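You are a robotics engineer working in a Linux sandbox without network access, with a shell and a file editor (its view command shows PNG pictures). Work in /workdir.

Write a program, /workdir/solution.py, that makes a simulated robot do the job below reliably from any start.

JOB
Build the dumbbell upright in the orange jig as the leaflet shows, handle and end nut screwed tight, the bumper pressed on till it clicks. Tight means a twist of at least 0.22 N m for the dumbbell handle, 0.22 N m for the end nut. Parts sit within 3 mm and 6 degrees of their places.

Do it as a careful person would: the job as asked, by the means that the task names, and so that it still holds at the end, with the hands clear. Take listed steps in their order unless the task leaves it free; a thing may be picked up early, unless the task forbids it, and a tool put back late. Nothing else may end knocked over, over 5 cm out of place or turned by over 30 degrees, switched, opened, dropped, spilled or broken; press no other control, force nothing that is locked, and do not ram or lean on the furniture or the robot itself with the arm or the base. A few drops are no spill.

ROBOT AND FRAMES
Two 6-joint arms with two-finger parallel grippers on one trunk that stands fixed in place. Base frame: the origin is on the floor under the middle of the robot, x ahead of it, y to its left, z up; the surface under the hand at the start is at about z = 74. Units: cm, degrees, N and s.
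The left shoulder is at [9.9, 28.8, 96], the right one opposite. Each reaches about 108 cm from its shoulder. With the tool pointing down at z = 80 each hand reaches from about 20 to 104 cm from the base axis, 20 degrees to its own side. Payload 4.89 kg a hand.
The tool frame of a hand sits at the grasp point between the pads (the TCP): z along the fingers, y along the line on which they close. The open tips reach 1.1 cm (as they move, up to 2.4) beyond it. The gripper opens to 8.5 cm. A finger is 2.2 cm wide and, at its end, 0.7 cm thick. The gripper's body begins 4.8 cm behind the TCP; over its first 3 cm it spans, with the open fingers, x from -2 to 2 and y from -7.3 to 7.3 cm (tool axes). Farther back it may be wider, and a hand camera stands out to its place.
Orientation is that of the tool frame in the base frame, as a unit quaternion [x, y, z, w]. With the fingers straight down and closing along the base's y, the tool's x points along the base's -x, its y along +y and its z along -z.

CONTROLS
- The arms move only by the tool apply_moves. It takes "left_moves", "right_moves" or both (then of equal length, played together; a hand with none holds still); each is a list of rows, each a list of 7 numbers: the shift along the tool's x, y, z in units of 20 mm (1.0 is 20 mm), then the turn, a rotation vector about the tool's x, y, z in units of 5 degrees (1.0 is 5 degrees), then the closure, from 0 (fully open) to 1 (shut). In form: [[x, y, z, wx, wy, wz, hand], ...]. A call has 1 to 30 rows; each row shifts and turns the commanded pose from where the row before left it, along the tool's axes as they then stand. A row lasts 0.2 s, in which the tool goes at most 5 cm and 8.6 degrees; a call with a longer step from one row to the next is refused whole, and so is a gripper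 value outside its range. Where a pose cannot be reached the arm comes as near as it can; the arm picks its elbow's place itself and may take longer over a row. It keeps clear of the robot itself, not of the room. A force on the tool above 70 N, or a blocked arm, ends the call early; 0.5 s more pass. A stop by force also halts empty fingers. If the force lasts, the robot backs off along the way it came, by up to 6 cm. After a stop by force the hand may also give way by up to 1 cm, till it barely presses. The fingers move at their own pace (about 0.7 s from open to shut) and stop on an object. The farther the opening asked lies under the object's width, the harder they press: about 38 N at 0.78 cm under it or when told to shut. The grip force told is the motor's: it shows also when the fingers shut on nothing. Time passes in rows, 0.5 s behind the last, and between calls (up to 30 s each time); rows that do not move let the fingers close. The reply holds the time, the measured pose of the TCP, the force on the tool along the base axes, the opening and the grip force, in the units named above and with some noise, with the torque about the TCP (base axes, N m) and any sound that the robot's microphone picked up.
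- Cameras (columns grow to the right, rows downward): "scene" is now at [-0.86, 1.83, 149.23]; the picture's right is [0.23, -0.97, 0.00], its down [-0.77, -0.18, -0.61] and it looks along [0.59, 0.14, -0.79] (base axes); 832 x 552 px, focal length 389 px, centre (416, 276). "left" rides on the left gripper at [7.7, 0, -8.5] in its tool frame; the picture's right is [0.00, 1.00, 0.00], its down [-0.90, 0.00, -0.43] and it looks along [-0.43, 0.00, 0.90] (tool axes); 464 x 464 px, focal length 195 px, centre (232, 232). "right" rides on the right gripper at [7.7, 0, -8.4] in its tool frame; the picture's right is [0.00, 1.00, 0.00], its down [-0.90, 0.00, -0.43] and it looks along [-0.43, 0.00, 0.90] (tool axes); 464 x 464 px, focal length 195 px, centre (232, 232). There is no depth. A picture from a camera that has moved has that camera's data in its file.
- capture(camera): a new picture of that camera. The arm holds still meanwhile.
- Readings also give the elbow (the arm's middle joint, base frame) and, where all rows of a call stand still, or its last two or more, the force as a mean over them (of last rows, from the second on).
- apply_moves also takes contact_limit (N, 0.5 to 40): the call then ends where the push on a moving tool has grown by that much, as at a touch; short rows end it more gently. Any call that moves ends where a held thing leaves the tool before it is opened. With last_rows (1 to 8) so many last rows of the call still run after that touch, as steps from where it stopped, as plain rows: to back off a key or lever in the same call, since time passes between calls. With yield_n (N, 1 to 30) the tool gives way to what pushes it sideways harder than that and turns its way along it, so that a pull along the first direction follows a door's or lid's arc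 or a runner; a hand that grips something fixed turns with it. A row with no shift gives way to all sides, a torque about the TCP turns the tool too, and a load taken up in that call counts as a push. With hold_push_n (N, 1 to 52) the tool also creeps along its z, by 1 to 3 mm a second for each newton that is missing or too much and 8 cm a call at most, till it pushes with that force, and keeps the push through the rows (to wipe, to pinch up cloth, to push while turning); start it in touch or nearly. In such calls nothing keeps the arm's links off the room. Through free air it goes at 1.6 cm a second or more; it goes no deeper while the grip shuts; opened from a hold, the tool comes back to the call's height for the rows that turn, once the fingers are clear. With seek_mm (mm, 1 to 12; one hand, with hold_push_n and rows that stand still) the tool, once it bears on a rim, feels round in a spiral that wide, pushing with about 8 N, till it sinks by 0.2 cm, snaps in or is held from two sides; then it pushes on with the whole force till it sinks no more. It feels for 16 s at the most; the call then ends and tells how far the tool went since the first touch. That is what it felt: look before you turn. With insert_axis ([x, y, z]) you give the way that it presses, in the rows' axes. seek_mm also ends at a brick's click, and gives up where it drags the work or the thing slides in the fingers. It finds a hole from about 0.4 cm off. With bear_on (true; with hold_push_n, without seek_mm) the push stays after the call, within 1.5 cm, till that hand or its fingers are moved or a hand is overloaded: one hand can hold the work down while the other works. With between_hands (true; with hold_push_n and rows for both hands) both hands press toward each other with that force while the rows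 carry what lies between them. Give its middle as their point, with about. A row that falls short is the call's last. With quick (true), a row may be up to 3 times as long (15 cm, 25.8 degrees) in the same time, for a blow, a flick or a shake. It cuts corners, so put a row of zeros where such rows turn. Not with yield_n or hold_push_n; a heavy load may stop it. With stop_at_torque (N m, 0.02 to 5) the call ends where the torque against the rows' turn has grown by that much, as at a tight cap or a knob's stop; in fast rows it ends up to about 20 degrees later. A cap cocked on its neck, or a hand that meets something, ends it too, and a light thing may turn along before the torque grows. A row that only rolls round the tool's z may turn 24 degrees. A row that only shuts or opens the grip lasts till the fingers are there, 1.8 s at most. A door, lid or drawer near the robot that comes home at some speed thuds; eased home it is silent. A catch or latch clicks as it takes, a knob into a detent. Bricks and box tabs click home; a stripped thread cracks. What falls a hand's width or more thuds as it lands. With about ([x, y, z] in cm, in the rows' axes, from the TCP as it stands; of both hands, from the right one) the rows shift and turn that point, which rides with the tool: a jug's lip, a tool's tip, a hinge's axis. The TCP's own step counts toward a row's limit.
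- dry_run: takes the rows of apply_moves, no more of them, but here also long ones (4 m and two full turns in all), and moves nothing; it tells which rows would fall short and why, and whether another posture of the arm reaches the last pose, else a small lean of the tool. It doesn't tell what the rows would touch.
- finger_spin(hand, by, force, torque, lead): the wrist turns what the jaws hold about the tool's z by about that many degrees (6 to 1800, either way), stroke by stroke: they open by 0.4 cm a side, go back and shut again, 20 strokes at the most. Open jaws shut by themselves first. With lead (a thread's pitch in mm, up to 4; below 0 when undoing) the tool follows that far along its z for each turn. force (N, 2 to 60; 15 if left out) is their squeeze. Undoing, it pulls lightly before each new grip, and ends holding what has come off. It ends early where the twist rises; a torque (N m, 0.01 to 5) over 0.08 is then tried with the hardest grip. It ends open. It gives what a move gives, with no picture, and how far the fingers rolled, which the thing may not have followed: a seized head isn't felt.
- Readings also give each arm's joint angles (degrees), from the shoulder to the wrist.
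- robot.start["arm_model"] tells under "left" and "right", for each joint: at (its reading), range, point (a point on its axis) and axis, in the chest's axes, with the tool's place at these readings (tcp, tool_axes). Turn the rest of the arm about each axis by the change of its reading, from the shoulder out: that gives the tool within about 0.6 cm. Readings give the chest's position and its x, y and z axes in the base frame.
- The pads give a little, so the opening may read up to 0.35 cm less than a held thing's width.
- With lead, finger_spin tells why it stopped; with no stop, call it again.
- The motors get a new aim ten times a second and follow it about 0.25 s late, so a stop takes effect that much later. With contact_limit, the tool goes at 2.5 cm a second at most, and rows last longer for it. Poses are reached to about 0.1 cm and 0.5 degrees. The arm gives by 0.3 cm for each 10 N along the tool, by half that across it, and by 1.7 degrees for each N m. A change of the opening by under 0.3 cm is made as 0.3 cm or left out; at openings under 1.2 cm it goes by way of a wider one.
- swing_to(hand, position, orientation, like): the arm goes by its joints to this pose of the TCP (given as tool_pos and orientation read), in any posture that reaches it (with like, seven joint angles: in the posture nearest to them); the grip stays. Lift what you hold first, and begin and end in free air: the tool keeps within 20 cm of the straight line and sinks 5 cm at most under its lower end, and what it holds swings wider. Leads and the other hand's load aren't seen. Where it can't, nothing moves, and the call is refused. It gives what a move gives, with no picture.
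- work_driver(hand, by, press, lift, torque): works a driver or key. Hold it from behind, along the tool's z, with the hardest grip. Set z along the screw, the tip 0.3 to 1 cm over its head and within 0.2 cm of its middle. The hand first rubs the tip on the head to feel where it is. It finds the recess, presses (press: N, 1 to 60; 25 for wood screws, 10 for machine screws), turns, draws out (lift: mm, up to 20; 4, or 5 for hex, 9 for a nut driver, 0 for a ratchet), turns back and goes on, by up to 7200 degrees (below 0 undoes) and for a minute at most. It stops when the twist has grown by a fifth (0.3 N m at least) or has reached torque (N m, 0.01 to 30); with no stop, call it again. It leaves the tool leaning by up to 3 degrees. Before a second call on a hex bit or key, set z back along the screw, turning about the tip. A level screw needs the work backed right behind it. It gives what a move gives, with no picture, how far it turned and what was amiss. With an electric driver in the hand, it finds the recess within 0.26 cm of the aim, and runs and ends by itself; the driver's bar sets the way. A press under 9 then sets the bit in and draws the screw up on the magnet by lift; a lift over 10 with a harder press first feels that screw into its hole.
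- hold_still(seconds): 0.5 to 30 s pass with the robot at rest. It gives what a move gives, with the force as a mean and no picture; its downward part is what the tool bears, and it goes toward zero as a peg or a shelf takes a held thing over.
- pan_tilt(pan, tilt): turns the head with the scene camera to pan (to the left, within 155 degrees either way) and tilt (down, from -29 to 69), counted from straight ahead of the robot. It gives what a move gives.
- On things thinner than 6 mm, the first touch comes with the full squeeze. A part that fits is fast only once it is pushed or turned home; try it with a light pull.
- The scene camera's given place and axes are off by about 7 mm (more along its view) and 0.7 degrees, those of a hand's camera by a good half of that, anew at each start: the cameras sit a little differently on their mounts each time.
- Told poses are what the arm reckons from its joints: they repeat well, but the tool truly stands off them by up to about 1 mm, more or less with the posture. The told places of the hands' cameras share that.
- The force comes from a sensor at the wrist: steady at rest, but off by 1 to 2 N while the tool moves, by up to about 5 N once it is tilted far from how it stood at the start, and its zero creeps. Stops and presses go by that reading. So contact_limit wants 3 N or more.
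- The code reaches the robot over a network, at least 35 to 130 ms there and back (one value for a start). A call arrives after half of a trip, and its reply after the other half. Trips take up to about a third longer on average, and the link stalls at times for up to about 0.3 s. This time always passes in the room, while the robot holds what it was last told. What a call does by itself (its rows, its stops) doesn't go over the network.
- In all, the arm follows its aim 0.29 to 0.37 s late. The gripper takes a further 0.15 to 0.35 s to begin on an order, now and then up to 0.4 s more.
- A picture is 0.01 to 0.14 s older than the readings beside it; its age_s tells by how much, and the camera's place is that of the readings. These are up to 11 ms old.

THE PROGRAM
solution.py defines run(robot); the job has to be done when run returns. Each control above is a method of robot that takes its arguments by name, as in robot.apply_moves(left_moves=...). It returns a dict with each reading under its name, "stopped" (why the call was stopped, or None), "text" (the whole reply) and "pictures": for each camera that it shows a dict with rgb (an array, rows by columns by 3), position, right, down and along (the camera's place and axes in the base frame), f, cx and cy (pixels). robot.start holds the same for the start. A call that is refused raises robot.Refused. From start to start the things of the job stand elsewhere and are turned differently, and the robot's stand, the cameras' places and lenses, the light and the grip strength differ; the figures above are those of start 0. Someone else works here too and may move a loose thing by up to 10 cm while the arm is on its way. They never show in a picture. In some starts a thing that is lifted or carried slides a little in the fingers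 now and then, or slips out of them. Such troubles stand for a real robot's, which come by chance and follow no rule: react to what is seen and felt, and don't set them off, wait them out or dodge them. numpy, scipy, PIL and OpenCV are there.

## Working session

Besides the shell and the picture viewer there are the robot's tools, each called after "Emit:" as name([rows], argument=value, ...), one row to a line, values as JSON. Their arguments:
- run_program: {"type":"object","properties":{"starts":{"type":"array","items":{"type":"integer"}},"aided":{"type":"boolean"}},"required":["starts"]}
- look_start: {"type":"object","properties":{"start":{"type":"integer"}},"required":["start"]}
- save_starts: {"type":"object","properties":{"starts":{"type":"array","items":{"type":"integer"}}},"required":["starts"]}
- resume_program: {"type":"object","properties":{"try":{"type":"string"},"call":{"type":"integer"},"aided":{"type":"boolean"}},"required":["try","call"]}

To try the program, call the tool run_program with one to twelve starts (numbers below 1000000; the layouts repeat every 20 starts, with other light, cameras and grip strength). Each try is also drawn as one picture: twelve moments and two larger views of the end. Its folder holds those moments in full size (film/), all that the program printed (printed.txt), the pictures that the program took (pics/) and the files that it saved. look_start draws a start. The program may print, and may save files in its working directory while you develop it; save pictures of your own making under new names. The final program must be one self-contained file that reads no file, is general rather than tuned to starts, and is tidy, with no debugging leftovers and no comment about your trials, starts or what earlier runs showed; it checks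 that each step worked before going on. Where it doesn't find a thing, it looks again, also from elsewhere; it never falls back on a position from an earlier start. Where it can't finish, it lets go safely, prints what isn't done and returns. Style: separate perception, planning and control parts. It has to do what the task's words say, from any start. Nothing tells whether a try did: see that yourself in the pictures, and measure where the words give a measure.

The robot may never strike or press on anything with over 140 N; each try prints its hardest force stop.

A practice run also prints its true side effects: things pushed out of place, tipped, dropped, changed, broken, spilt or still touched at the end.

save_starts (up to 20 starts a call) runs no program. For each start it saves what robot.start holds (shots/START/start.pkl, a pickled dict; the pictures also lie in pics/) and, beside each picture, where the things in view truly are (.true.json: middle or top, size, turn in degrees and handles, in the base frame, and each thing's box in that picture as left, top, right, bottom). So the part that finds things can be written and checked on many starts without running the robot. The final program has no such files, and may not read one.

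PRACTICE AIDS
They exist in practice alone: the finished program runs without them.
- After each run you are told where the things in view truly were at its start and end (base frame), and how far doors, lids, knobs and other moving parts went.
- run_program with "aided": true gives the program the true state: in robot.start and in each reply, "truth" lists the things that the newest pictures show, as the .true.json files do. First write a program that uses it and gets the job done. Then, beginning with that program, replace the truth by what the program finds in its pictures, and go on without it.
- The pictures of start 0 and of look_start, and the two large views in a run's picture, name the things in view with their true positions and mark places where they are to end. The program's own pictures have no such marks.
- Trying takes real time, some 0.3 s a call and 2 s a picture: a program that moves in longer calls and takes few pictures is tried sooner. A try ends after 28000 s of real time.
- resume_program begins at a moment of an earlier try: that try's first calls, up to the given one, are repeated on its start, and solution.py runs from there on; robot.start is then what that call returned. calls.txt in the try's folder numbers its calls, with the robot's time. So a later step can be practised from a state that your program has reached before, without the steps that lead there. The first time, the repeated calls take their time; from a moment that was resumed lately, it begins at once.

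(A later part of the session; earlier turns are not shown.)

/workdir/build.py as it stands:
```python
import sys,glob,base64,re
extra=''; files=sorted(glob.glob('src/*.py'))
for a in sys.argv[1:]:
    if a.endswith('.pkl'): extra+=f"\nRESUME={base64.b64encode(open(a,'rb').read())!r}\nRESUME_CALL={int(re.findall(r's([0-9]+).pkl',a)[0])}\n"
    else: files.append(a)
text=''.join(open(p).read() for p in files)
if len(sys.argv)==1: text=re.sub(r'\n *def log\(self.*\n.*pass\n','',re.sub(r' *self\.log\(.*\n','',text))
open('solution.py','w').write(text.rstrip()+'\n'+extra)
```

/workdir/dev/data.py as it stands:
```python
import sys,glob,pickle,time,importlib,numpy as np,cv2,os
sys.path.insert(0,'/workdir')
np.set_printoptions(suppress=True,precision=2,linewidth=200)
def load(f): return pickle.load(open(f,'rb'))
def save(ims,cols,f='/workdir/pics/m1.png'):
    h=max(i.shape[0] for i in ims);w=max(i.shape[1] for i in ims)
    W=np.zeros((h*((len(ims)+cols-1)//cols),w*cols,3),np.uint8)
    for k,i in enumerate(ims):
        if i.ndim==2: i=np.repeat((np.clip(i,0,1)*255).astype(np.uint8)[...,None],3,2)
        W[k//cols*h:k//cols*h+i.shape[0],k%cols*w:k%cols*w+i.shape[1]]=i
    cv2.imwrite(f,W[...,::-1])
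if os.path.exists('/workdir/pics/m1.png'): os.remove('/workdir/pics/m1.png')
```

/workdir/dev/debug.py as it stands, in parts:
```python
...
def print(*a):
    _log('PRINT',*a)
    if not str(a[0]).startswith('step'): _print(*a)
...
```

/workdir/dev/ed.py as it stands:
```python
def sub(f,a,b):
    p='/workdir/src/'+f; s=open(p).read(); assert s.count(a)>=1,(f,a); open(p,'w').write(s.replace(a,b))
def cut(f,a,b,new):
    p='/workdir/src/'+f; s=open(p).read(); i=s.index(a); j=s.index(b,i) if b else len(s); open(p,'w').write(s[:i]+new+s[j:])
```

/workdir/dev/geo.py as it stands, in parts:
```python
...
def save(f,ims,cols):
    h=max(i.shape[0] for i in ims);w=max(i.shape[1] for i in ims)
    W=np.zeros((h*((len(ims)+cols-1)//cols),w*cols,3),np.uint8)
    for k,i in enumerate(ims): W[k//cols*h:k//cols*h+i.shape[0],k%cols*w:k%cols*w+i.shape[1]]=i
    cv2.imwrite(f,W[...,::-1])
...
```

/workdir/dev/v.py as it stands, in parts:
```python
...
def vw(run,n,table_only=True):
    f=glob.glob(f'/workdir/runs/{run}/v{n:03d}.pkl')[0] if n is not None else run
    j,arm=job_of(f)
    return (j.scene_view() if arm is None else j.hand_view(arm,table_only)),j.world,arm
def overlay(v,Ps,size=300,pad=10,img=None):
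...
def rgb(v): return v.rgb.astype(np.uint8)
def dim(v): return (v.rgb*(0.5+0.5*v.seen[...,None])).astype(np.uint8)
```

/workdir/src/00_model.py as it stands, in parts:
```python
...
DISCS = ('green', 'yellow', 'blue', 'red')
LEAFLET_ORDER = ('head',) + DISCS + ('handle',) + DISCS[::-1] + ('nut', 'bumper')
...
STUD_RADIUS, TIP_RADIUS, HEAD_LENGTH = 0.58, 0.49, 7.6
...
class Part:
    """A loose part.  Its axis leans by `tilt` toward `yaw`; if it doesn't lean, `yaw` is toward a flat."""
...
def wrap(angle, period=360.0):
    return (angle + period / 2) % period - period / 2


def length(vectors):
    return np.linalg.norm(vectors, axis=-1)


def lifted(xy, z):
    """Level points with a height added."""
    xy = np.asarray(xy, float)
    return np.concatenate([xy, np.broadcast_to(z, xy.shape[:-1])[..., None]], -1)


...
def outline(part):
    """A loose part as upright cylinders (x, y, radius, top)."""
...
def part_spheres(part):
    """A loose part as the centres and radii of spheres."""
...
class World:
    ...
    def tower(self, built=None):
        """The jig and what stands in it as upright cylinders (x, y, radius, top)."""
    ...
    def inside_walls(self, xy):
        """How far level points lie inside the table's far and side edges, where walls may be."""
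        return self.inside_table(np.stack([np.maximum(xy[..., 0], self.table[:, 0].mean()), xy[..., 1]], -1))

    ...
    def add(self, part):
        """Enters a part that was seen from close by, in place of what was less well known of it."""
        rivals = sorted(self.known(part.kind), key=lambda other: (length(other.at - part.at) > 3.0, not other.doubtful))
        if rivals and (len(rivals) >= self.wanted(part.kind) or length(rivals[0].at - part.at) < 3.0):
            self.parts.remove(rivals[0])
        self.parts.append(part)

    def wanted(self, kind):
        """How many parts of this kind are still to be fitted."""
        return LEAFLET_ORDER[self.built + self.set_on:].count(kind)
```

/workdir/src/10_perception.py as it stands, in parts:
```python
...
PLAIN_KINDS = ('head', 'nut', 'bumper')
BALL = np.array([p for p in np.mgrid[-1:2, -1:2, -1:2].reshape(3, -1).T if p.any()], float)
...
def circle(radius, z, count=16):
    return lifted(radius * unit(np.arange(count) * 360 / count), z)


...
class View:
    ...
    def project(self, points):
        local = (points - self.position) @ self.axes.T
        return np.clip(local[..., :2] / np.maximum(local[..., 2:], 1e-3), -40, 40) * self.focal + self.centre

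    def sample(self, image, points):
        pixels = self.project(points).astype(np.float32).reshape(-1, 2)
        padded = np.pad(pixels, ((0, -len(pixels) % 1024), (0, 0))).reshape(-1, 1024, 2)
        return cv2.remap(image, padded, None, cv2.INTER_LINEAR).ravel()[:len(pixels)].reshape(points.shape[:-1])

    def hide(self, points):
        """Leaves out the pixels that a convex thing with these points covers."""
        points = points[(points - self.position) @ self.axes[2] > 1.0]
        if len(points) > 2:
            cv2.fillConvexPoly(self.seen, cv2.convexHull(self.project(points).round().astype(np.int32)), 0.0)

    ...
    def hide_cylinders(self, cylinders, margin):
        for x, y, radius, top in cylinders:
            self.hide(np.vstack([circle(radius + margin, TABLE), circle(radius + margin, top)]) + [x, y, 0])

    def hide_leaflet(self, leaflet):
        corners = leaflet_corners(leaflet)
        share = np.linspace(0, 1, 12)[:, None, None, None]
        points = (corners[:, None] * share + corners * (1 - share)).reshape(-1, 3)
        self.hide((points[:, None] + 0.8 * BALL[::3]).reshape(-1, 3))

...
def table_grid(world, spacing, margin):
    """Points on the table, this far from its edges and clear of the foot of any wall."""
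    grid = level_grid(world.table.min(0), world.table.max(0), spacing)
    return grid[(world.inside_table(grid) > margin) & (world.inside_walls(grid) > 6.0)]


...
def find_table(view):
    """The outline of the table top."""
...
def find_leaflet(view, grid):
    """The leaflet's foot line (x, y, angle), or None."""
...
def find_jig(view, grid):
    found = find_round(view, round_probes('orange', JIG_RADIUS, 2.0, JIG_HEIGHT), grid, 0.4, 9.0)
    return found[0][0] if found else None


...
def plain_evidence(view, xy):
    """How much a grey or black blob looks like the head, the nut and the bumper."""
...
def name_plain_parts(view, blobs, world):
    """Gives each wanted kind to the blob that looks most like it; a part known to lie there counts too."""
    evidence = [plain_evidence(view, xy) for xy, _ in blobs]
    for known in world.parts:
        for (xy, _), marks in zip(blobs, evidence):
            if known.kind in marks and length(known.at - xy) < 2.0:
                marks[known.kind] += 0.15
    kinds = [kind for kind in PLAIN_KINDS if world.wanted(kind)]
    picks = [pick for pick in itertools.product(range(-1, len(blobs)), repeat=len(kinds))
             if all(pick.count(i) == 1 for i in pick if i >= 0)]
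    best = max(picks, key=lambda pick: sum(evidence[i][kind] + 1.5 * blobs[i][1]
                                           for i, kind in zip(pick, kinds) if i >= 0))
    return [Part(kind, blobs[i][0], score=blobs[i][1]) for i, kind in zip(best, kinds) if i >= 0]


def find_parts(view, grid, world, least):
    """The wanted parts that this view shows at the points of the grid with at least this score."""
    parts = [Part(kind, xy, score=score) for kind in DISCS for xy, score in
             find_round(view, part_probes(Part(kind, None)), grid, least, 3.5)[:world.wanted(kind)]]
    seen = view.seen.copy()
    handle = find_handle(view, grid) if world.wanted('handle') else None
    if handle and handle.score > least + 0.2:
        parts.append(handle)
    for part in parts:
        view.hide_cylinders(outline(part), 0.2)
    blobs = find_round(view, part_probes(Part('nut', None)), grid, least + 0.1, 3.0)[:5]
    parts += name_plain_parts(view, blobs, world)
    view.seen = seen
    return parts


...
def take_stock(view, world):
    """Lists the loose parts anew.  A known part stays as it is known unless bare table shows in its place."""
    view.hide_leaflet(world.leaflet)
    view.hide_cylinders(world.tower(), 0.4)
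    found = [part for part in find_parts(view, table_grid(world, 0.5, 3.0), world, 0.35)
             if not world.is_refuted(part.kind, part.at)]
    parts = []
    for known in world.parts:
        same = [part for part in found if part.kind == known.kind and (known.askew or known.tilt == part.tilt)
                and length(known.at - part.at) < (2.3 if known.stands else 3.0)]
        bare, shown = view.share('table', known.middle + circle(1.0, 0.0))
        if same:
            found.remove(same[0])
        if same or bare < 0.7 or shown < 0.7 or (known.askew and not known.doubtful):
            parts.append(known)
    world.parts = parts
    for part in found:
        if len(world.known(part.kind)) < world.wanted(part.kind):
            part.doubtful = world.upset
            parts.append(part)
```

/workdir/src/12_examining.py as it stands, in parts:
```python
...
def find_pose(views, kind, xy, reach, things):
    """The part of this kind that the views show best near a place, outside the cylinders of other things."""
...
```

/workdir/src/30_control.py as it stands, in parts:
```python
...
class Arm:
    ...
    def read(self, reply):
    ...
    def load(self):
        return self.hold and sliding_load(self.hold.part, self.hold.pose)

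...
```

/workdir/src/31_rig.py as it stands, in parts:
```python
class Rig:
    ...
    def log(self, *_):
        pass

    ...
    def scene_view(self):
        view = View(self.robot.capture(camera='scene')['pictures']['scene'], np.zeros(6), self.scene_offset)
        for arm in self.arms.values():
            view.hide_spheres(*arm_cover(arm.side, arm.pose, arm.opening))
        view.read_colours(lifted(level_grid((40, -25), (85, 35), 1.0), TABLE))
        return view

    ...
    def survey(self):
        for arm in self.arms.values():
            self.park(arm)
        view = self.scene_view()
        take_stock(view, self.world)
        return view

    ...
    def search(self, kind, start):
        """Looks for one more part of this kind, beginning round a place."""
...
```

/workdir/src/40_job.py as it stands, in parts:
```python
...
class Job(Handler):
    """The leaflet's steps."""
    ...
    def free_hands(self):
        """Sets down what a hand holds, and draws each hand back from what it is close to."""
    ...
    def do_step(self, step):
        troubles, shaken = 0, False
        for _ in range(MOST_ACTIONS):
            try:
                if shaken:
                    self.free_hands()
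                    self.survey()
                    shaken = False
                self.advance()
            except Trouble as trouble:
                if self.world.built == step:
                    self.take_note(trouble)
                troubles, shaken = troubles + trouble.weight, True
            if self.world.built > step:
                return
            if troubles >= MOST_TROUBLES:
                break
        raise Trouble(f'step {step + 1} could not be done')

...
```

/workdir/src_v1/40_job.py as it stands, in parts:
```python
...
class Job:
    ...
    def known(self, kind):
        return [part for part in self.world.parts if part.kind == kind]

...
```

```bash
cd /workdir && cat src/12_examining.py; cat > dev/t1.py <<'E'
from v import *
ims=[]
v,w,a=vw('030_start24',20)
P=lifted([[60,17]],75.)+np.array([[-14,-12,0],[14,12,0]])
v.hide_leaflet(w.leaflet); v.hide_cylinders(w.tower(),.4)
ims+=[overlay(v,P,464),overlay(v,P,464,img=255*v.maps['plain']*(.4+.6*v.seen))]
for xy in ([70.3,18.1],[52.06,17.52]): print(xy,plain_evidence(v,np.array(xy)))
for n in (21,23,24,25):
    v,w,a=vw('030_start24',n); ims.append(rgb(v)); print(n,plain_evidence(v,np.array([51.5,17.5])))
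save(ims,3)
E
dev/py dev/t1.py
```

```text
# ---- telling how a part lies, from several close views ----

# Points on a part's edges, with their tangents (as long as the piece of edge) and the normals of the two faces that
# meet there, and points on its faces, with their normals (as long as the piece of face is large).
Surface = namedtuple('Surface', 'edge tangent first second smooth face normal mirror')
HOLES = {'nut': (0.65, None), 'bumper': (1.12, None), **{kind: (HUB_RADIUS, HUB_RADIUS) for kind in DISCS}}
RESTING_TILTS = {'head': (0, 90, 103.5), 'handle': (0, 90), 'nut': (0, 90, 180), 'bumper': (0, 90, 180)}


def prism_surface(section, hexagonal, hollow, edges, faces, mirror):
    """Adds the edges and faces of one section; `hollow` is the radius left out of its two ends."""
    start, end, radius = section
    count = 6 if hexagonal else 20 if radius > 1.5 else 12
    normals = lifted(unit(np.arange(count) * 360 / count), 0.0)
    corners = lifted(radius * unit((np.arange(count) + 0.5) * 360 / count), 0.0)
    levels = np.linspace(start, end, 2 * int(1.5 + (end - start) / 1.2) + 1)[1::2]
    rise, shares = (end - start) / len(levels), (0.17, 0.5, 0.83) if hexagonal else (0.5,)
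    for normal, following, a, b in zip(normals, np.roll(normals, -1, 0), np.roll(corners, 1, 0), corners):
        edges += [(b + z * UP, rise * UP, normal, following, not hexagonal) for z in levels]
        for share in shares:
            point, piece = a + share * (b - a), (b - a) / len(shares)
            faces += [(point + z * UP, normal * length(piece) * rise, mirror) for z in levels]
            for z, out, inner in ((start, -UP, hollow[0]), (end, UP, hollow[1])):
                if inner < radius:
                    edges.append((point + z * UP, piece, normal, out, False))
                    area = length(piece) * (radius ** 2 - inner ** 2) / (2 * radius)
                    faces.append((point * (0.6 + 0.4 * inner / radius) + z * UP, out * area, mirror))


@functools.cache
def part_surface(kind):
    edges, faces, parts = [], [], sections(kind)
    holes = HOLES.get(kind, (None, None))
    for i, section in enumerate(parts):
        hollow = (parts[i - 1].radius if i else holes[0] or 0, parts[i + 1].radius if i + 1 < len(parts) else holes[1] or 0)
        mirror = kind not in DISCS + ('bumper',) and section != GRIP
        prism_surface(section, kind in HEXAGONS and not i, hollow, edges, faces, mirror)
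    for radius, z, out in zip(holes, (0.0, SHAPES[kind].height), (-UP, UP)):
        for angle in np.arange(0, 360, 30) if radius else ():
            edges.append((lifted(radius * unit(angle), z), lifted(radius * unit(angle + 90) / 2, 0.0), out, out, False))
    columns = [np.array(column, np.float32) for column in (*zip(*edges), *zip(*faces))]
    for points in (columns[0], columns[5]):
        points[:, 2] -= SHAPES[kind].middle
    return Surface(*columns)


def evidence_image(view, kind, blur):
    """Per pixel: how clearly and in which (doubled) direction an edge runs, and how well the material fits."""
    log = np.log(cv2.GaussianBlur(view.rgb, (0, 0), 0.7) + 25)
    gy, gx = np.gradient(log, axis=(0, 1))
    xx, yy, xy = (cv2.GaussianBlur((a * b).sum(2), (0, 0), 0.6) for a, b in ((gx, gx), (gy, gy), (gx, gy)))
    energy = xx + yy + 6 * np.median(xx + yy) + 3e-4
    layers = np.dstack([(yy - xx) / energy, -2 * xy / energy, 2 * view.maps[kind if kind in DISCS else 'plain'] - 1])
    return cv2.GaussianBlur(layers * view.seen[..., None], (0, 0), blur) * np.float32([1 + blur / 3, 1 + blur / 3, 1])


def pose_scores(views, images, kind, middles, turns):
    """How well the views show a part at each pose: (edge found less missed, in cm; face found less missed, in cm2)."""
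    surface, top = part_surface(kind), SHAPES[kind].height - SHAPES[kind].middle
    points, count, scores = np.vstack([surface.edge, surface.face]), len(surface.edge), 0
    for view, image in zip(views, images):
        eye = np.einsum('nji,nj->ni', turns, view.position - middles).astype(np.float32)
        to_camera = (view.axes @ turns).astype(np.float32)
        local = to_camera @ points.T - to_camera @ eye[..., None]
        x, y = local[:, 0] / local[:, 2], local[:, 1] / local[:, 2]
        found = cv2.remap(image, np.float32(x * view.focal + view.centre[0]), np.float32(y * view.focal + view.centre[1]),
                          cv2.INTER_LINEAR)
        shown = np.ones_like(x)
        if kind in HEXAGONS:
            beyond = points[:, 2] > top + 0.01
            share = np.clip((points[beyond, 2] - top) / np.maximum(points[beyond, 2] - eye[:, 2:], 1e-3), 0, 1)[..., None]
            shown[:, beyond] = length(points[beyond, :2] * (1 - share) + eye[:, None, :2] * share) > 2.1
        first, second = (eye @ normal.T > (surface.edge * normal).sum(1) for normal in (surface.first, surface.second))
        tangent = to_camera @ surface.tangent.T
        dx, dy = tangent[:, 0] - x[:, :count] * tangent[:, 2], tangent[:, 1] - y[:, :count] * tangent[:, 2]
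        piece = np.sqrt(dx * dx + dy * dy) + 1e-4
        edge = (found[:, :count, 0] * (dx * dx - dy * dy) + found[:, :count, 1] * 2 * dx * dy) / piece - 0.25 * piece
        edge *= shown[:, :count] * np.where(surface.smooth, first != second, first | second)
        toward = eye / length(eye)[:, None]
        area, size = toward @ surface.normal.T, length(surface.normal)
        mirrored_up = 2 * area * (turns[:, 2] @ surface.normal.T) / size ** 2 - (turns[:, 2] * toward).sum(1)[:, None]
        face = found[:, count:, 2] * np.maximum(area, 0) * shown[:, count:] * ((mirrored_up > 0.3) | (surface.mirror == 0))
        scores = scores + np.column_stack([edge.sum(1), face.sum(1)])
    return scores / len(views)


def guess_poses(kind, xy, reach, tops, count, random):
    """Poses round a place, half of them at rest on the table: middles, turns and which of them rest."""
    resting = np.arange(count) % 2 == 0
    tilt = random.choice(RESTING_TILTS.get(kind, (0, 0, 90)), count).astype(float)
    tilt = np.where(resting, tilt, np.abs(tilt + random.normal(0, 1, count) * random.choice([3, 25], count)))
    rise = np.where(resting, 0, random.choice(np.r_[0, 0, 0.5, tops], count))
    angles = np.column_stack([random.uniform(0, 360, count), tilt, np.where(resting, 0, random.uniform(0, 60, count))])
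    places = xy + reach * np.sqrt(random.random((count, 1))) * unit(random.uniform(0, 360, count))
    return (lifted(places, TABLE + rise + resting_height(kind, tilt)),
            Rotation.from_euler('ZYZ', angles, degrees=True).as_matrix(), resting)


def tilt_of(turns):
    return np.degrees(np.arccos(np.clip(turns[..., 2, 2], -1, 1)))


def find_pose(views, kind, xy, reach, things):
    """The part of this kind that the views show best near a place, outside the cylinders of other things."""
    random, things = np.random.default_rng(0), np.array(things)
    images = {blur: [evidence_image(view, kind, blur) for view in views] for blur in (3.0, 1.8, 0.8)}

    def rate(blur, middles, turns, resting):
        scores = np.vstack([pose_scores(views, images[blur], kind, middles[i:i + 1000], turns[i:i + 1000])
                            for i in range(0, len(middles), 1000)])
        inside = (length(middles[:, None, :2] - things[:, :2]) < things[:, 2] - 0.3) & (middles[:, 2:] < things[:, 3])
        return scores @ [1.0, 0.6] * (1 + 0.06 * resting) - 50 * inside.any(1)
    tops = things[length(things[:, :2] - xy) < things[:, 2] + reach, 3] - TABLE
    poses = guess_poses(kind, xy, reach, tops, 16000, random)
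    scores = rate(3.0, *poses)
    for blur, keep, spread in ((3.0, 200, 0.5), (3.0, 160, 0.35), (1.8, 120, 0.25), (1.8, 80, 0.2), (1.8, 60, 0.15),
                               (0.8, 40, 0.12), (0.8, 30, 0.08), (0.8, 20, 0.06), (0.8, 12, 0.04), (0.8, 8, 0.03)):
        classes = 2 * np.digitize(tilt_of(poses[1]), (55, 125)) + poses[2]
        order = np.argsort(-scores)
        kept = np.unique(np.concatenate([order[:keep // 2]] + [order[classes[order] == c][:keep // 8] for c in range(6)]))
        middles, turns, resting = (np.repeat(item[kept], 30, 0) for item in poses)
        steps = random.normal(0, spread, (len(middles), 6)) * np.where(resting[:, None], [1, 1, 0, 0, 0, 1], 0.7)
        steps[::30] = 0
        turns = Rotation.from_rotvec(steps[:, 3:] / max(2.0, SHAPES[kind].middle)).as_matrix() @ turns
        middles = middles + steps[:, :3]
        middles[:, 2] = np.maximum(middles[:, 2], TABLE + resting_height(kind, tilt_of(turns)))
        scores = rate(blur, middles, turns, resting)
        best = scores.reshape(-1, 30).argmax(1) + 30 * np.arange(len(kept))
        poses, scores = (middles[best], turns[best], resting[best]), scores[best]
    return part_at(kind, poses[0][scores.argmax()], poses[1][scores.argmax()], scores.max())


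def part_at(kind, middle, turn, score):
    """A part with this middle and these axes; what is nearly level or on the table is taken to be so."""
    if kind in DISCS and turn[2, 2] < 0:
        turn = turn * [1, -1, -1]
    tilt = float(tilt_of(turn))
    rise = middle[2] - TABLE - resting_height(kind, tilt)
    tilt = next((rest for rest in (0.0, 90.0, 180.0) if abs(tilt - rest) < (3 if rest == 90 else 4.5)), tilt)
    return Part(kind, middle[:2], bearing(turn[:, 2 if 0 < tilt < 180 else 0]), tilt, rise if rise > 0.25 else 0.0, score)


def read_place(views, world, sought, reach):
    """The parts that close views show round the place of a sought one.  The clearest explains its pixels first."""
    kinds = {sought.kind}
    if sought.kind in PLAIN_KINDS:
        kinds |= {kind for kind in PLAIN_KINDS if world.wanted(kind) and all(part.doubtful for part in world.known(kind))}
    sure = [part for part in world.parts if not part.doubtful and length(part.at - sought.at) < 14]
    things = [c for c in world.tower() if c[2] > STUD_RADIUS] + [c for part in sure for c in outline(part)]
    found, explained = [], [part for part in sure if part.kind == sought.kind or {part.kind, sought.kind}.isdisjoint(DISCS)]
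    while sought.kind in kinds:
        for view in views:
            for part in explained:
                centres, radii = part_spheres(part)
                view.hide((centres[:, None] + (radii[:, None, None] + 0.2) * BALL).reshape(-1, 3))
        best = max((find_pose(views, kind, sought.at, reach, things) for kind in sorted(kinds)), key=lambda part: part.score)
        least = 7.0 if best.kind in ('nut', 'bumper') and best.rise < 2.0 else 12.0
        if best.score < least or world.inside_walls(best.at) < 4.0:
            break
        kinds.remove(best.kind)
        found, explained = found + [best], [best]
    return found


[70.3, 18.1] {'head': np.float32(1.3131167), 'nut': np.float32(1.3131167), 'bumper': np.float32(-1.3131167)}
[52.06, 17.52] {'head': np.float32(0.8568157), 'nut': np.float32(0.8568157), 'bumper': np.float32(-0.8568157)}
21 {'head': np.float32(1.4765518), 'nut': np.float32(1.3625033), 'bumper': np.float32(-1.4765518)}
23 {'head': np.float32(1.3005662), 'nut': np.float32(1.8041532), 'bumper': np.float32(-1.3005662)}
24 {'head': np.float32(1.4821875), 'nut': np.float32(1.4821875), 'bumper': np.float32(-1.4821875)}
25 {'head': np.float32(0.8925611), 'nut': np.float32(1.3854293), 'bumper': np.float32(-0.8925611)}
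```

View /workdir/pics/m1.png

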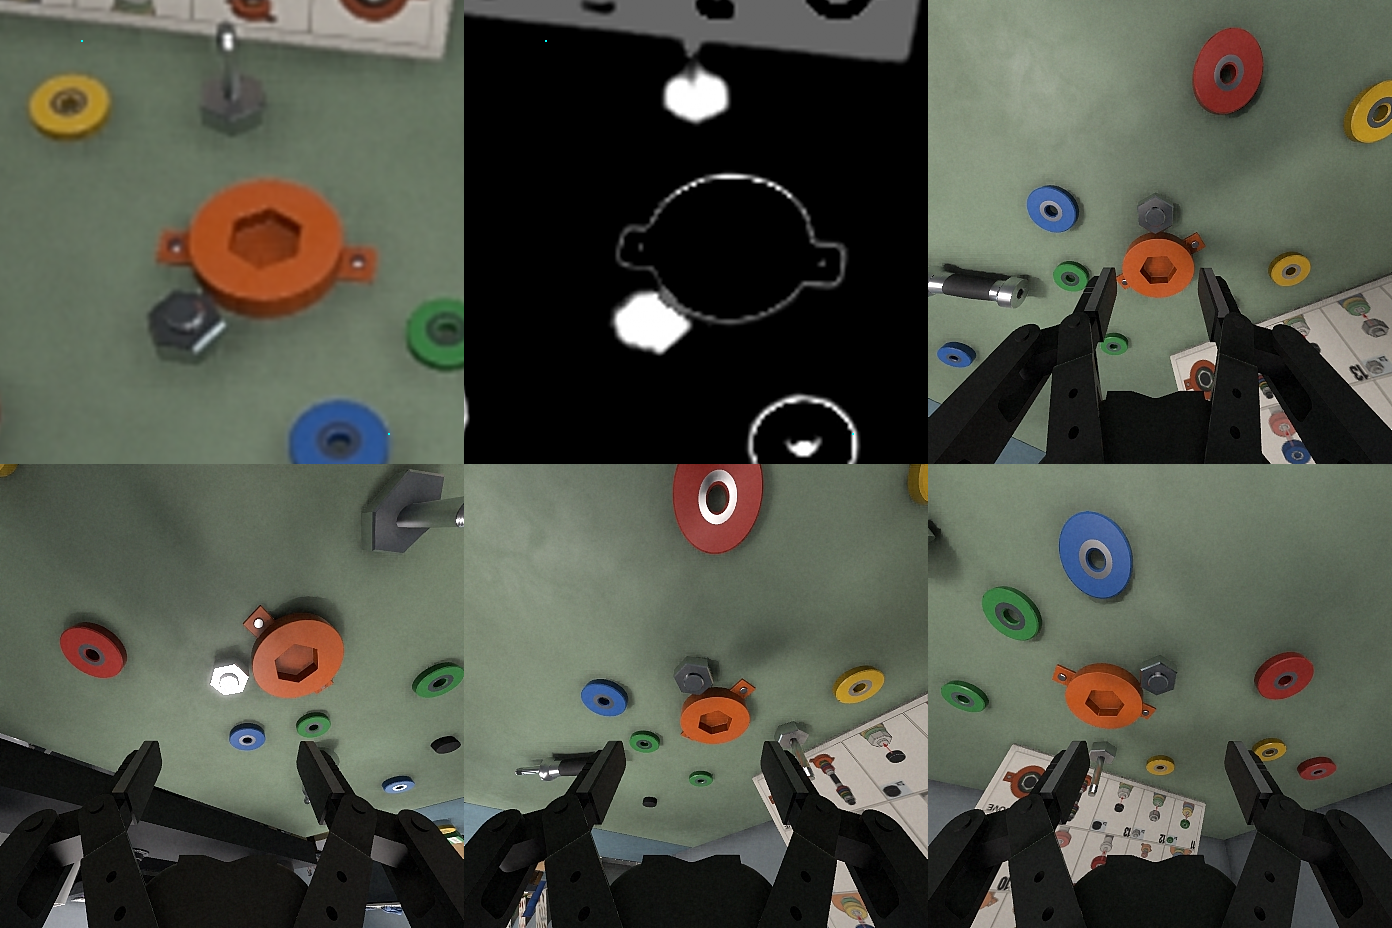

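```bash
cd /workdir && cat > dev/t3.py <<'E'
from v import *
import re,time
from multiprocessing import Pool
NAMES={'head':'studded head','nut':'end nut','bumper':'end bumper'}
jobs=[]
for d in sorted(glob.glob('/workdir/runs/0[23][0289]_*')):
    if d.split('/')[-1][:3] not in('028','029','030'): continue
    L=open(d+'/log.txt').read().split('\n'); c=0
    for i,l in enumerate(L):
        m=re.search(r'examine (head|nut|bumper) \[(.*?)\]',l)
        if m:
            vs=[]
            for k in L[i+1:i+8]:
                if ' view ' in k: vs.append(int(k.split()[-1]))
                else: break
            c+=1
            if len(vs)>1 and c<7: jobs.append((d,m[1],np.array(m[2].split(),float),vs))
def f(job):
    d,kind,at,vs=job; views=[vw(f'{d}/v{n:03d}.pkl',None,False)[0] for n in vs]; _,w,_=vw(f'{d}/v{vs[-1]:03d}.pkl',None,False)
    T=load(f'{d}/v{vs[-1]:03d}.pkl')['truth']; T=T['things'] if isinstance(T,dict) else T
    near=[(t['name'][:9],t['tilt'],t['centre'][2]) for t in T if t['name'] in NAMES.values() and length(np.array(t['centre'][:2])-at)<5]
    sure=[p for p in w.parts if not p.doubtful and length(p.at-at)<14]
    things=[c for c in w.tower() if c[2]>STUD_RADIUS]+[c for p in sure for c in outline(p)]
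    for v in views:
        for p in sure:
            if p.kind not in DISCS:
                c,r=part_spheres(p); v.hide((c[:,None]+(r[:,None,None]+.2)*BALL).reshape(-1,3))
    t=time.time(); R={k:find_pose(views,k,at,3.5,things) for k in PLAIN_KINDS if w.wanted(k)}
    return f"{d[-11:]} v{vs[0]} {kind:6} "+' '.join(f'{k}:{p.score:.1f}/{p.tilt:.0f}' for k,p in R.items())+f' {near} {time.time()-t:.0f}s'
if __name__=='__main__':
    with Pool(os.cpu_count()) as P:
        for r in P.imap(f,jobs): print(r,flush=True)
E
nproc; timeout 560 dev/py dev/t3.py
```

```text
2
028_start20 v46 nut    nut:23.2/0 bumper:10.8/180 [] 2s
028_start20 v95 bumper bumper:13.2/90 [('end bumpe', 90, 75.6)] 1s
028_start22 v85 bumper bumper:16.1/0 [('end nut', 0, 98.6), ('end bumpe', 0, 99.9)] 1s
028_start22 v90 bumper bumper:10.4/0 [('end nut', 0, 98.6)] 1s
028_start22 v95 bumper bumper:9.9/0 [('end nut', 0, 98.6)] 1s
028_start22 v100 bumper bumper:10.2/180 [('end nut', 0, 98.6)] 1s
028_start26 v51 bumper nut:0.8/126 bumper:17.9/0 [('end bumpe', 0, 74.6)] 2s
028_start26 v96 nut    nut:20.4/0 bumper:10.3/12 [('end nut', 0, 75.2)] 2s
028_start28 v50 nut    nut:22.4/0 bumper:12.5/11 [('end nut', 0, 75.2)] 2s
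028_start29 v68 nut    nut:23.1/0 bumper:9.5/0 [('studded h', 0, 78.4), ('end nut', 0, 99.6)] 2s
029_start20 v22 head   head:21.4/0 nut:13.8/0 bumper:5.8/15 [('studded h', 0, 77.8)] 4s
029_start20 v85 nut    nut:25.6/0 bumper:11.4/180 [('studded h', 0, 78.4), ('end nut', 0, 99.6)] 2s
029_start22 v92 bumper bumper:19.2/180 [] 1s
029_start22 v96 bumper bumper:14.0/90 [('end bumpe', 90, 75.6)] 1s
029_start22 v100 bumper bumper:17.4/0 [('end bumpe', 0, 74.6)] 1s
029_start27 v22 head   head:18.6/0 nut:10.4/162 bumper:6.8/14 [('studded h', 0, 78.4)] 4s
029_start27 v26 head   head:23.7/0 nut:15.9/0 bumper:6.8/11 [('studded h', 0, 77.8)] 4s
029_start27 v49 bumper nut:1.4/130 bumper:18.7/180 [] 2s
029_start27 v54 bumper nut:0.9/131 bumper:16.7/180 [] 2s
029_start27 v58 bumper nut:3.0/80 bumper:14.1/90 [('end bumpe', 90, 75.6)] 2s
029_start27 v62 bumper nut:0.9/128 bumper:18.7/180 [] 2s
029_start33 v38 nut    nut:21.9/5 bumper:10.3/10 [('end nut', 0, 75.2)] 2s
029_start36 v24 head   head:21.5/16 nut:18.4/166 bumper:7.6/21 [('studded h', 16, 79.0)] 5s
029_start36 v29 head   head:16.9/0 nut:11.0/0 bumper:5.6/11 [('studded h', 0, 77.8)] 4s
029_start36 v35 head   head:15.7/90 nut:12.4/90 bumper:5.0/74 [('studded h', 90, 76.6)] 4s
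029_start36 v40 head   head:16.8/90 nut:1.7/102 bumper:2.6/79 [('studded h', 90, 76.6)] 4s
029_start36 v44 head   head:16.7/90 nut:1.1/99 bumper:2.7/56 [('studded h', 90, 76.6)] 4s
029_start36 v48 head   head:17.2/90 nut:1.1/86 bumper:2.3/81 [('studded h', 90, 76.6)] 4s
029_start37 v22 head   head:16.4/0 nut:11.8/0 bumper:5.1/13 [] 4s
029_start37 v59 nut    nut:23.2/0 bumper:9.6/8 [('studded h', 0, 78.4), ('end nut', 0, 99.6)] 2s
029_start37 v67 bumper bumper:16.0/0 [('end nut', 0, 98.6), ('end bumpe', 0, 99.9)] 1s
030_start21 v53 bumper bumper:16.9/0 [('studded h', 0, 78.4), ('end nut', 0, 98.6), ('end bumpe', 0, 99.9)] 1s
030_start24 v23 head   head:13.9/0 nut:21.1/0 bumper:10.7/12 [('end nut', 0, 75.2)] 4s
030_start24 v29 head   head:14.0/0 nut:20.9/0 bumper:11.0/12 [('end nut', 0, 75.2)] 4s
030_start24 v35 head   head:14.3/0 nut:21.5/0 bumper:10.8/13 [('end nut', 0, 75.2)] 5s
030_start24 v41 head   head:13.8/0 nut:20.5/0 bumper:10.9/13 [('end nut', 0, 75.2)] 4s
030_start24 v47 head   head:14.1/0 nut:21.4/0 bumper:11.0/11 [('end nut', 0, 75.2)] 5s
030_start24 v53 head   head:14.0/0 nut:21.3/0 bumper:10.8/12 [('end nut', 0, 75.2)] 4s
030_start25 v60 nut    nut:21.0/0 bumper:9.4/9 [('studded h', 0, 78.4), ('end nut', 0, 99.6)] 2s
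030_start30 v22 head   head:22.0/14 nut:17.8/165 bumper:7.5/19 [('studded h', 13, 78.9)] 4s
030_start30 v26 head   head:22.0/0 nut:14.4/0 bumper:6.9/12 [('studded h', 0, 77.8)] 5s
030_start30 v32 head   head:20.8/24 nut:19.1/160 bumper:7.2/17 [('studded h', 25, 79.0)] 4s
030_start30 v36 head   head:20.7/0 nut:13.6/0 bumper:6.8/15 [('studded h', 0, 77.8)] 5s
030_start30 v42 head   head:19.2/0 nut:10.7/174 bumper:7.5/16 [('studded h', 0, 78.4)] 4s
030_start30 v46 head   head:20.7/0 nut:13.4/0 bumper:7.0/17 [('studded h', 0, 77.8)] 5s
030_start31 v22 head   head:15.9/104 nut:8.1/65 bumper:1.8/66 [('studded h', 104, 75.5)] 4s
030_start31 v27 head   head:16.5/104 nut:8.2/65 bumper:3.6/65 [('studded h', 104, 75.5)] 4s
030_start31 v31 head   head:18.9/104 nut:10.9/76 bumper:4.1/113 [('studded h', 104, 75.5)] 4s
030_start31 v35 head   head:22.8/0 nut:15.3/0 bumper:7.2/13 [('studded h', 0, 77.8)] 4s
030_start32 v22 head   head:20.0/0 nut:11.9/164 bumper:7.6/16 [('studded h', 0, 78.4)] 4s
030_start32 v26 head   head:20.5/0 nut:13.4/0 bumper:6.6/17 [('studded h', 0, 77.8)] 4s
030_start32 v60 nut    nut:24.2/0 bumper:11.5/5 [('end nut', 0, 99.6)] 2s
030_start38 v63 nut    nut:21.7/0 bumper:11.0/0 [('end nut', 0, 75.2)] 2s
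```

```bash
cd /workdir && cat > dev/e1.py <<'E'
from ed import *
sub('12_examining.py','''    kinds = {sought.kind}
    if sought.kind in PLAIN_KINDS:
        kinds |= {kind for kind in PLAIN_KINDS if world.wanted(kind) and all(part.doubtful for part in world.known(kind))}
''','''    kinds = {sought.kind} | {kind for kind in PLAIN_KINDS if sought.kind in PLAIN_KINDS and world.wanted(kind)}
''')
sub('12_examining.py','''        least = 7.0 if best.kind in ('nut', 'bumper') and best.rise < 2.0 else 12.0
''','''        least = 7.0 if best.kind == sought.kind in ('nut', 'bumper') and best.rise < 2.0 else 12.0
''')
sub('10_perception.py','''    """Gives each wanted kind to the blob that looks most like it; a part known to lie there counts too."""
''','''    """Gives each wanted kind to the blob that looks most like it; where another naming is as good, with doubt."""
''')
sub('10_perception.py','''            if known.kind in marks and length(known.at - xy) < 2.0:
                marks[known.kind] += 0.15
''','''            if known.kind in marks and length(known.at - xy) < 2.0:
                marks[known.kind] += 0.15 if known.doubtful else 0.4
''')
cut('10_perception.py','''    picks = [pick for pick in itertools.product''','''def find_parts''','''    worth = {pick: sum(evidence[i][kind] + 1.5 * blobs[i][1] for i, kind in zip(pick, kinds) if i >= 0)
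             for pick in itertools.product(range(-1, len(blobs)), repeat=len(kinds))
             if all(pick.count(i) == 1 for i in pick if i >= 0)}
    best = max(worth, key=worth.get)
    rivals = [pick for pick in worth if worth[pick] > worth[best] - 0.3]
    return [Part(kind, blobs[i][0], score=blobs[i][1], doubtful=any(i in pick and pick[n] != i for pick in rivals))
            for n, (i, kind) in enumerate(zip(best, kinds)) if i >= 0]


''')
sub('10_perception.py','''            part.doubtful = world.upset
''','''            part.doubtful |= world.upset
''')
sub('31_rig.py','''        for part in found:
            world.add(part)
        if all(part.kind != sought.kind for part in found):
            world.refuted.append((sought.kind, sought.at))
''','''        mistaken = [other for part in found for other in world.known(part.kind) if length(other.at - part.at) > 3.0]
        for part in found:
            world.add(part)
        if all(part.kind != sought.kind for part in found):
            world.refuted.append((sought.kind, sought.at))
            for other in mistaken[:1]:
                world.add(Part(sought.kind, other.at, doubtful=True))
''')
sub('40_job.py','''        troubles, shaken = 0, False
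''','''        troubles, unsure = 0, len(self.world.parts) < len(LEAFLET_ORDER) - step
''')
sub('40_job.py','''                if shaken:
                    self.free_hands()
                    self.survey()
                    shaken = False
''','''                if unsure:
                    self.free_hands()
                    self.survey()
                    unsure = False
''')
sub('40_job.py','''troubles, shaken = troubles + trouble.weight, True''','''troubles, unsure = troubles + trouble.weight, True''')
E
cat dev/ed.py; dev/py dev/e1.py; sed -n '/^def name_plain_parts/,/^def find_parts/p' src/10_perception.py
cat > dev/t2.py <<'E'
from v import *
import json,re
N={'head':'studded head','nut':'end nut','bumper':'end bumper'}
for d in sorted(glob.glob('/workdir/runs/0[23]*')):
    if not os.path.exists(d+'/v002.pkl'): continue
    n=int(d.split('start')[1])%20
    T=json.load(open(f'/workdir/shots/{n}/pics/000_scene.true.json'))['things']
    o=load(d+'/v002.pkl'); o1=load(d+'/v001.pkl')
    if o1['P']['rgb'].shape[1]<600 or o['world']['jig_yaw'] is not None: continue
    v,w,a=vw(d+'/v001.pkl',None); w.__dict__.update(o['world']); w.parts=[]; take_stock(v,w)
    out=[]
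    for p in w.parts:
        if p.kind in N:
            t=[t for t in T if t['name']==N[p.kind]]
            wrong=t and length(p.at-t[0]['centre'][:2])>4.5
            if wrong or p.doubtful: out.append(p.kind+'?'*p.doubtful+' WRONG'*bool(wrong))
    print(d[-11:],n,len(w.parts),out)
E
dev/py dev/t2.py
```

```text
def sub(f,a,b):
    p='/workdir/src/'+f; s=open(p).read(); assert s.count(a)>=1,(f,a); open(p,'w').write(s.replace(a,b))
def cut(f,a,b,new):
    p='/workdir/src/'+f; s=open(p).read(); i=s.index(a); j=s.index(b,i) if b else len(s); open(p,'w').write(s[:i]+new+s[j:])
def name_plain_parts(view, blobs, world):
    """Gives each wanted kind to the blob that looks most like it; where another naming is as good, with doubt."""
    evidence = [plain_evidence(view, xy) for xy, _ in blobs]
    for known in world.parts:
        for (xy, _), marks in zip(blobs, evidence):
            if known.kind in marks and length(known.at - xy) < 2.0:
                marks[known.kind] += 0.15 if known.doubtful else 0.4
    kinds = [kind for kind in PLAIN_KINDS if world.wanted(kind)]
    worth = {pick: sum(evidence[i][kind] + 1.5 * blobs[i][1] for i, kind in zip(pick, kinds) if i >= 0)
             for pick in itertools.product(range(-1, len(blobs)), repeat=len(kinds))
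             if all(pick.count(i) == 1 for i in pick if i >= 0)}
    best = max(worth, key=worth.get)
    rivals = [pick for pick in worth if worth[pick] > worth[best] - 0.3]
    return [Part(kind, blobs[i][0], score=blobs[i][1], doubtful=any(i in pick and pick[n] != i for pick in rivals))
            for n, (i, kind) in enumerate(zip(best, kinds)) if i >= 0]


def find_parts(view, grid, world, least):Traceback (most recent call last):
  File "/workdir/dev/t2.py", line 8, in <module>
    o=load(d+'/v002.pkl'); o1=load(d+'/v001.pkl')
                              ~~~~^^^^^^^^^^^^^^^
  File "/workdir/dev/data.py", line 4, in load
    def load(f): return pickle.load(open(f,'rb'))
                                    ~~~~^^^^^^^^
FileNotFoundError: [Errno 2] No such file or directory: '/workdir/runs/020_start24/v001.pkl'
```

```bash
cd /workdir && sed -i "s#if not os.path.exists(d+'/v002.pkl'): continue#if not (os.path.exists(d+'/v002.pkl') and os.path.exists(d+'/v001.pkl')): continue#" dev/t2.py && dev/py dev/t2.py | paste - - -
```

```text
021_start23 3 12 []	021_start25 5 12 []	022_start40 0 12 []
022_start41 1 12 []	022_start42 2 12 []	022_start44 4 12 ['head?', 'nut?']
022_start46 6 12 []	022_start47 7 12 []	022_start48 8 12 []
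022_start49 9 12 []	023_start24 4 12 ['head?', 'nut?']	024_start50 10 12 []
024_start51 11 12 []	024_start52 12 12 []	024_start53 13 12 []
024_start54 14 12 []	024_start55 15 12 ['head?']	024_start56 16 12 []
024_start57 17 12 []	024_start58 18 12 []	024_start59 19 12 []
024_start63 3 12 []	024_start65 5 12 []	028_start20 0 12 []
028_start21 1 12 []	028_start22 2 12 []	028_start23 3 12 []
028_start26 6 11 []	028_start27 7 12 []	028_start28 8 12 []
028_start29 9 12 []	029_start20 0 12 []	029_start22 2 12 []
029_start23 3 12 []	029_start27 7 12 []	029_start33 13 12 []
029_start34 14 12 []	029_start36 16 12 []	029_start37 17 12 []
030_start21 1 12 []	030_start24 4 11 ['nut? WRONG']	030_start25 5 12 []
030_start30 10 12 []	030_start31 11 12 []	030_start32 12 12 []
030_start35 15 12 []	030_start36 16 12 []	030_start38 18 12 []
030_start39 19 12 []		
```

```bash
cd /workdir && cat > dev/e1.py <<'E'
from ed import *
sub('12_examining.py','''        least = 7.0 if best.kind == sought.kind in ('nut', 'bumper') and best.rise < 2.0 else 12.0
        if best.score < least or world.inside_walls(best.at) < 4.0:
''','''        small = best.kind == sought.kind and best.kind in ('nut', 'bumper') and best.rise < 2.0
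        if best.score < (7.0 if small else 12.0) or world.inside_walls(best.at) < 4.0:
''')
E
dev/py dev/e1.py; python build.py dev/debug.py && python -c "import solution" && echo ok
```

```text
ok
```

Emit:
save_starts(starts=[1000,1001,1002,1003,1004,1005,1006,1007,1008,1009,1010,1011,1012,1013,1014,1015,1016,1017,1018,1019])

```text
shots/1000: start.pkl, pics/000_scene.true.json, pics/000_right.true.json, pics/000_left.true.json
shots/1001: start.pkl, pics/000_scene.true.json, pics/000_right.true.json, pics/000_left.true.json
shots/1002: start.pkl, pics/000_scene.true.json, pics/000_right.true.json, pics/000_left.true.json
shots/1003: start.pkl, pics/000_scene.true.json, pics/000_right.true.json, pics/000_left.true.json
shots/1004: start.pkl, pics/000_scene.true.json, pics/000_right.true.json, pics/000_left.true.json
shots/1005: start.pkl, pics/000_scene.true.json, pics/000_right.true.json, pics/000_left.true.json
shots/1006: start.pkl, pics/000_scene.true.json, pics/000_right.true.json, pics/000_left.true.json
shots/1007: start.pkl, pics/000_scene.true.json, pics/000_right.true.json, pics/000_left.true.json
shots/1008: start.pkl, pics/000_scene.true.json, pics/000_right.true.json, pics/000_left.true.json
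shots/1009: start.pkl, pics/000_scene.true.json, pics/000_right.true.json, pics/000_left.true.json
shots/1010: start.pkl, pics/000_scene.true.json, pics/000_right.true.json, pics/000_left.true.json
shots/1011: start.pkl, pics/000_scene.true.json, pics/000_right.true.json, pics/000_left.true.json
shots/1012: start.pkl, pics/000_scene.true.json, pics/000_right.true.json, pics/000_left.true.json
shots/1013: start.pkl, pics/000_scene.true.json, pics/000_right.true.json, pics/000_left.true.json
shots/1014: start.pkl, pics/000_scene.true.json, pics/000_right.true.json, pics/000_left.true.json
shots/1015: start.pkl, pics/000_scene.true.json, pics/000_right.true.json, pics/000_left.true.json
shots/1016: start.pkl, pics/000_scene.true.json, pics/000_right.true.json, pics/000_left.true.json
shots/1017: start.pkl, pics/000_scene.true.json, pics/000_right.true.json, pics/000_left.true.json
shots/1018: start.pkl, pics/000_scene.true.json, pics/000_right.true.json, pics/000_left.true.json
shots/1019: start.pkl, pics/000_scene.true.json, pics/000_right.true.json, pics/000_left.true.json
```

```bash
cd /workdir && cat > dev/t4.py <<'E'
from v import *
import json
def kind_of(n): return {'studded head':'head','end nut':'nut','end bumper':'bumper','dumbbell handle':'handle'}.get(n) or (n.split()[0] if 'disc' in n else None)
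for n in map(int,sys.argv[1:]):
    o=load(f'/workdir/shots/{n}/start.pkl')
    class R:
        start=o
        def capture(camera): return o
    j=Job(R); w=j.world; v=j.scene_view()
    w.table=find_table(v); w.leaflet=find_leaflet(v,table_grid(w,1.,5.))
    if w.leaflet is None: print(n,'NO LEAFLET'); continue
    v.hide_leaflet(w.leaflet); w.jig=find_jig(v,table_grid(w,.5,3.))
    if w.jig is None: print(n,'NO JIG'); continue
    take_stock(v,w)
    T=[(kind_of(t['name']),np.array(t['centre']),t['yaw']) for t in json.load(open(f'/workdir/shots/{n%20}/pics/000_scene.true.json'))['things'] if kind_of(t['name'])]
    out=[]
    for k,c,yaw in T:
        q=min(w.known(k),key=lambda q:length(q.at-c[:2]),default=None)
        if q is None or length(q.at-c[:2])>(6 if k=='handle' else 4): out.append(k+(' hidden' if v.sample(v.seen,c+circle(1.5,0)).mean()<.9 else ' MISSED'))
        elif k=='handle' and abs(wrap(q.yaw-yaw))>40: out.append('handle REVERSED')
    out+=['FALSE '+p.kind+'?'*p.doubtful for p in w.parts if len(T)==12 and min(length(p.at-c[:2]) for k,c,_ in T if k==p.kind)>6]
    print(n,len(T),'rgb',v.rgb[v.maps['table']>.5].mean(0).round(),'low',round(min(p.score for p in w.parts),2),out,[p.kind for p in w.parts if p.doubtful])
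E
dev/py dev/t4.py $(seq 1000 1019)
```

```text
1000 NO LEAFLET
1001 12 rgb [80. 93. 81.] low 0.75 [] []
1002 12 rgb [ 94. 105.  84.] low 0.56 [] []
1003 12 rgb [ 93. 102.  84.] low 0.55 ['nut hidden', 'bumper MISSED', 'FALSE nut', 'FALSE bumper'] []
1004 12 rgb [83. 95. 78.] low 0.79 ['head MISSED', 'nut hidden', 'FALSE nut?'] ['nut']
1005 12 rgb [120. 131. 111.] low 0.71 [] []
1006 12 rgb [ 95. 107.  92.] low 0.51 ['head hidden', 'FALSE head'] []
1007 12 rgb [79. 93. 80.] low 0.77 [] []
1008 12 rgb [ 97. 116.  99.] low 0.73 [] []
1009 12 rgb [ 96. 110.  92.] low 0.73 [] []
1010 12 rgb [83. 95. 79.] low 0.76 [] []
1011 12 rgb [ 88. 103.  87.] low 0.77 [] []
1012 12 rgb [74. 84. 73.] low 0.76 ['red hidden'] []
1013 12 rgb [76. 86. 72.] low 0.69 [] []
1014 12 rgb [81. 90. 74.] low 0.58 [] []
1015 12 rgb [ 99. 119. 101.] low 0.78 [] []
1016 12 rgb [84. 93. 78.] low 0.81 [] []
1017 12 rgb [78. 85. 67.] low 0.79 [] []
1018 12 rgb [80. 94. 79.] low 0.66 [] []
1019 12 rgb [116. 129. 105.] low 0.72 [] []
```

```bash
cd /workdir && cat > dev/t5.py <<'E'
from v import *
ims=[]
for n in (1000,1003,1004,1006):
    o=load(f'/workdir/shots/{n}/start.pkl')
    class R:
        start=o
        def capture(camera): return o
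    j=Job(R); w=j.world; v=j.scene_view()
    w.table=find_table(v); w.leaflet=find_leaflet(v,table_grid(w,1.,5.))
    if w.leaflet is not None:
        v.hide_leaflet(w.leaflet); w.jig=find_jig(v,table_grid(w,.5,3.)); take_stock(v,w)
    im=dim(v).copy()
    for p in w.parts:
        if p.kind in PLAIN_KINDS: cv2.putText(im,p.kind[0]+'%.1f'%p.score,tuple(v.project(p.middle).astype(int)+[6,0]),0,.5,(255,255,0),1)
    ims.append(im[60:460,180:720].copy())
save(ims,2)
E
dev/py dev/t5.py
```

```text
(no output)
```

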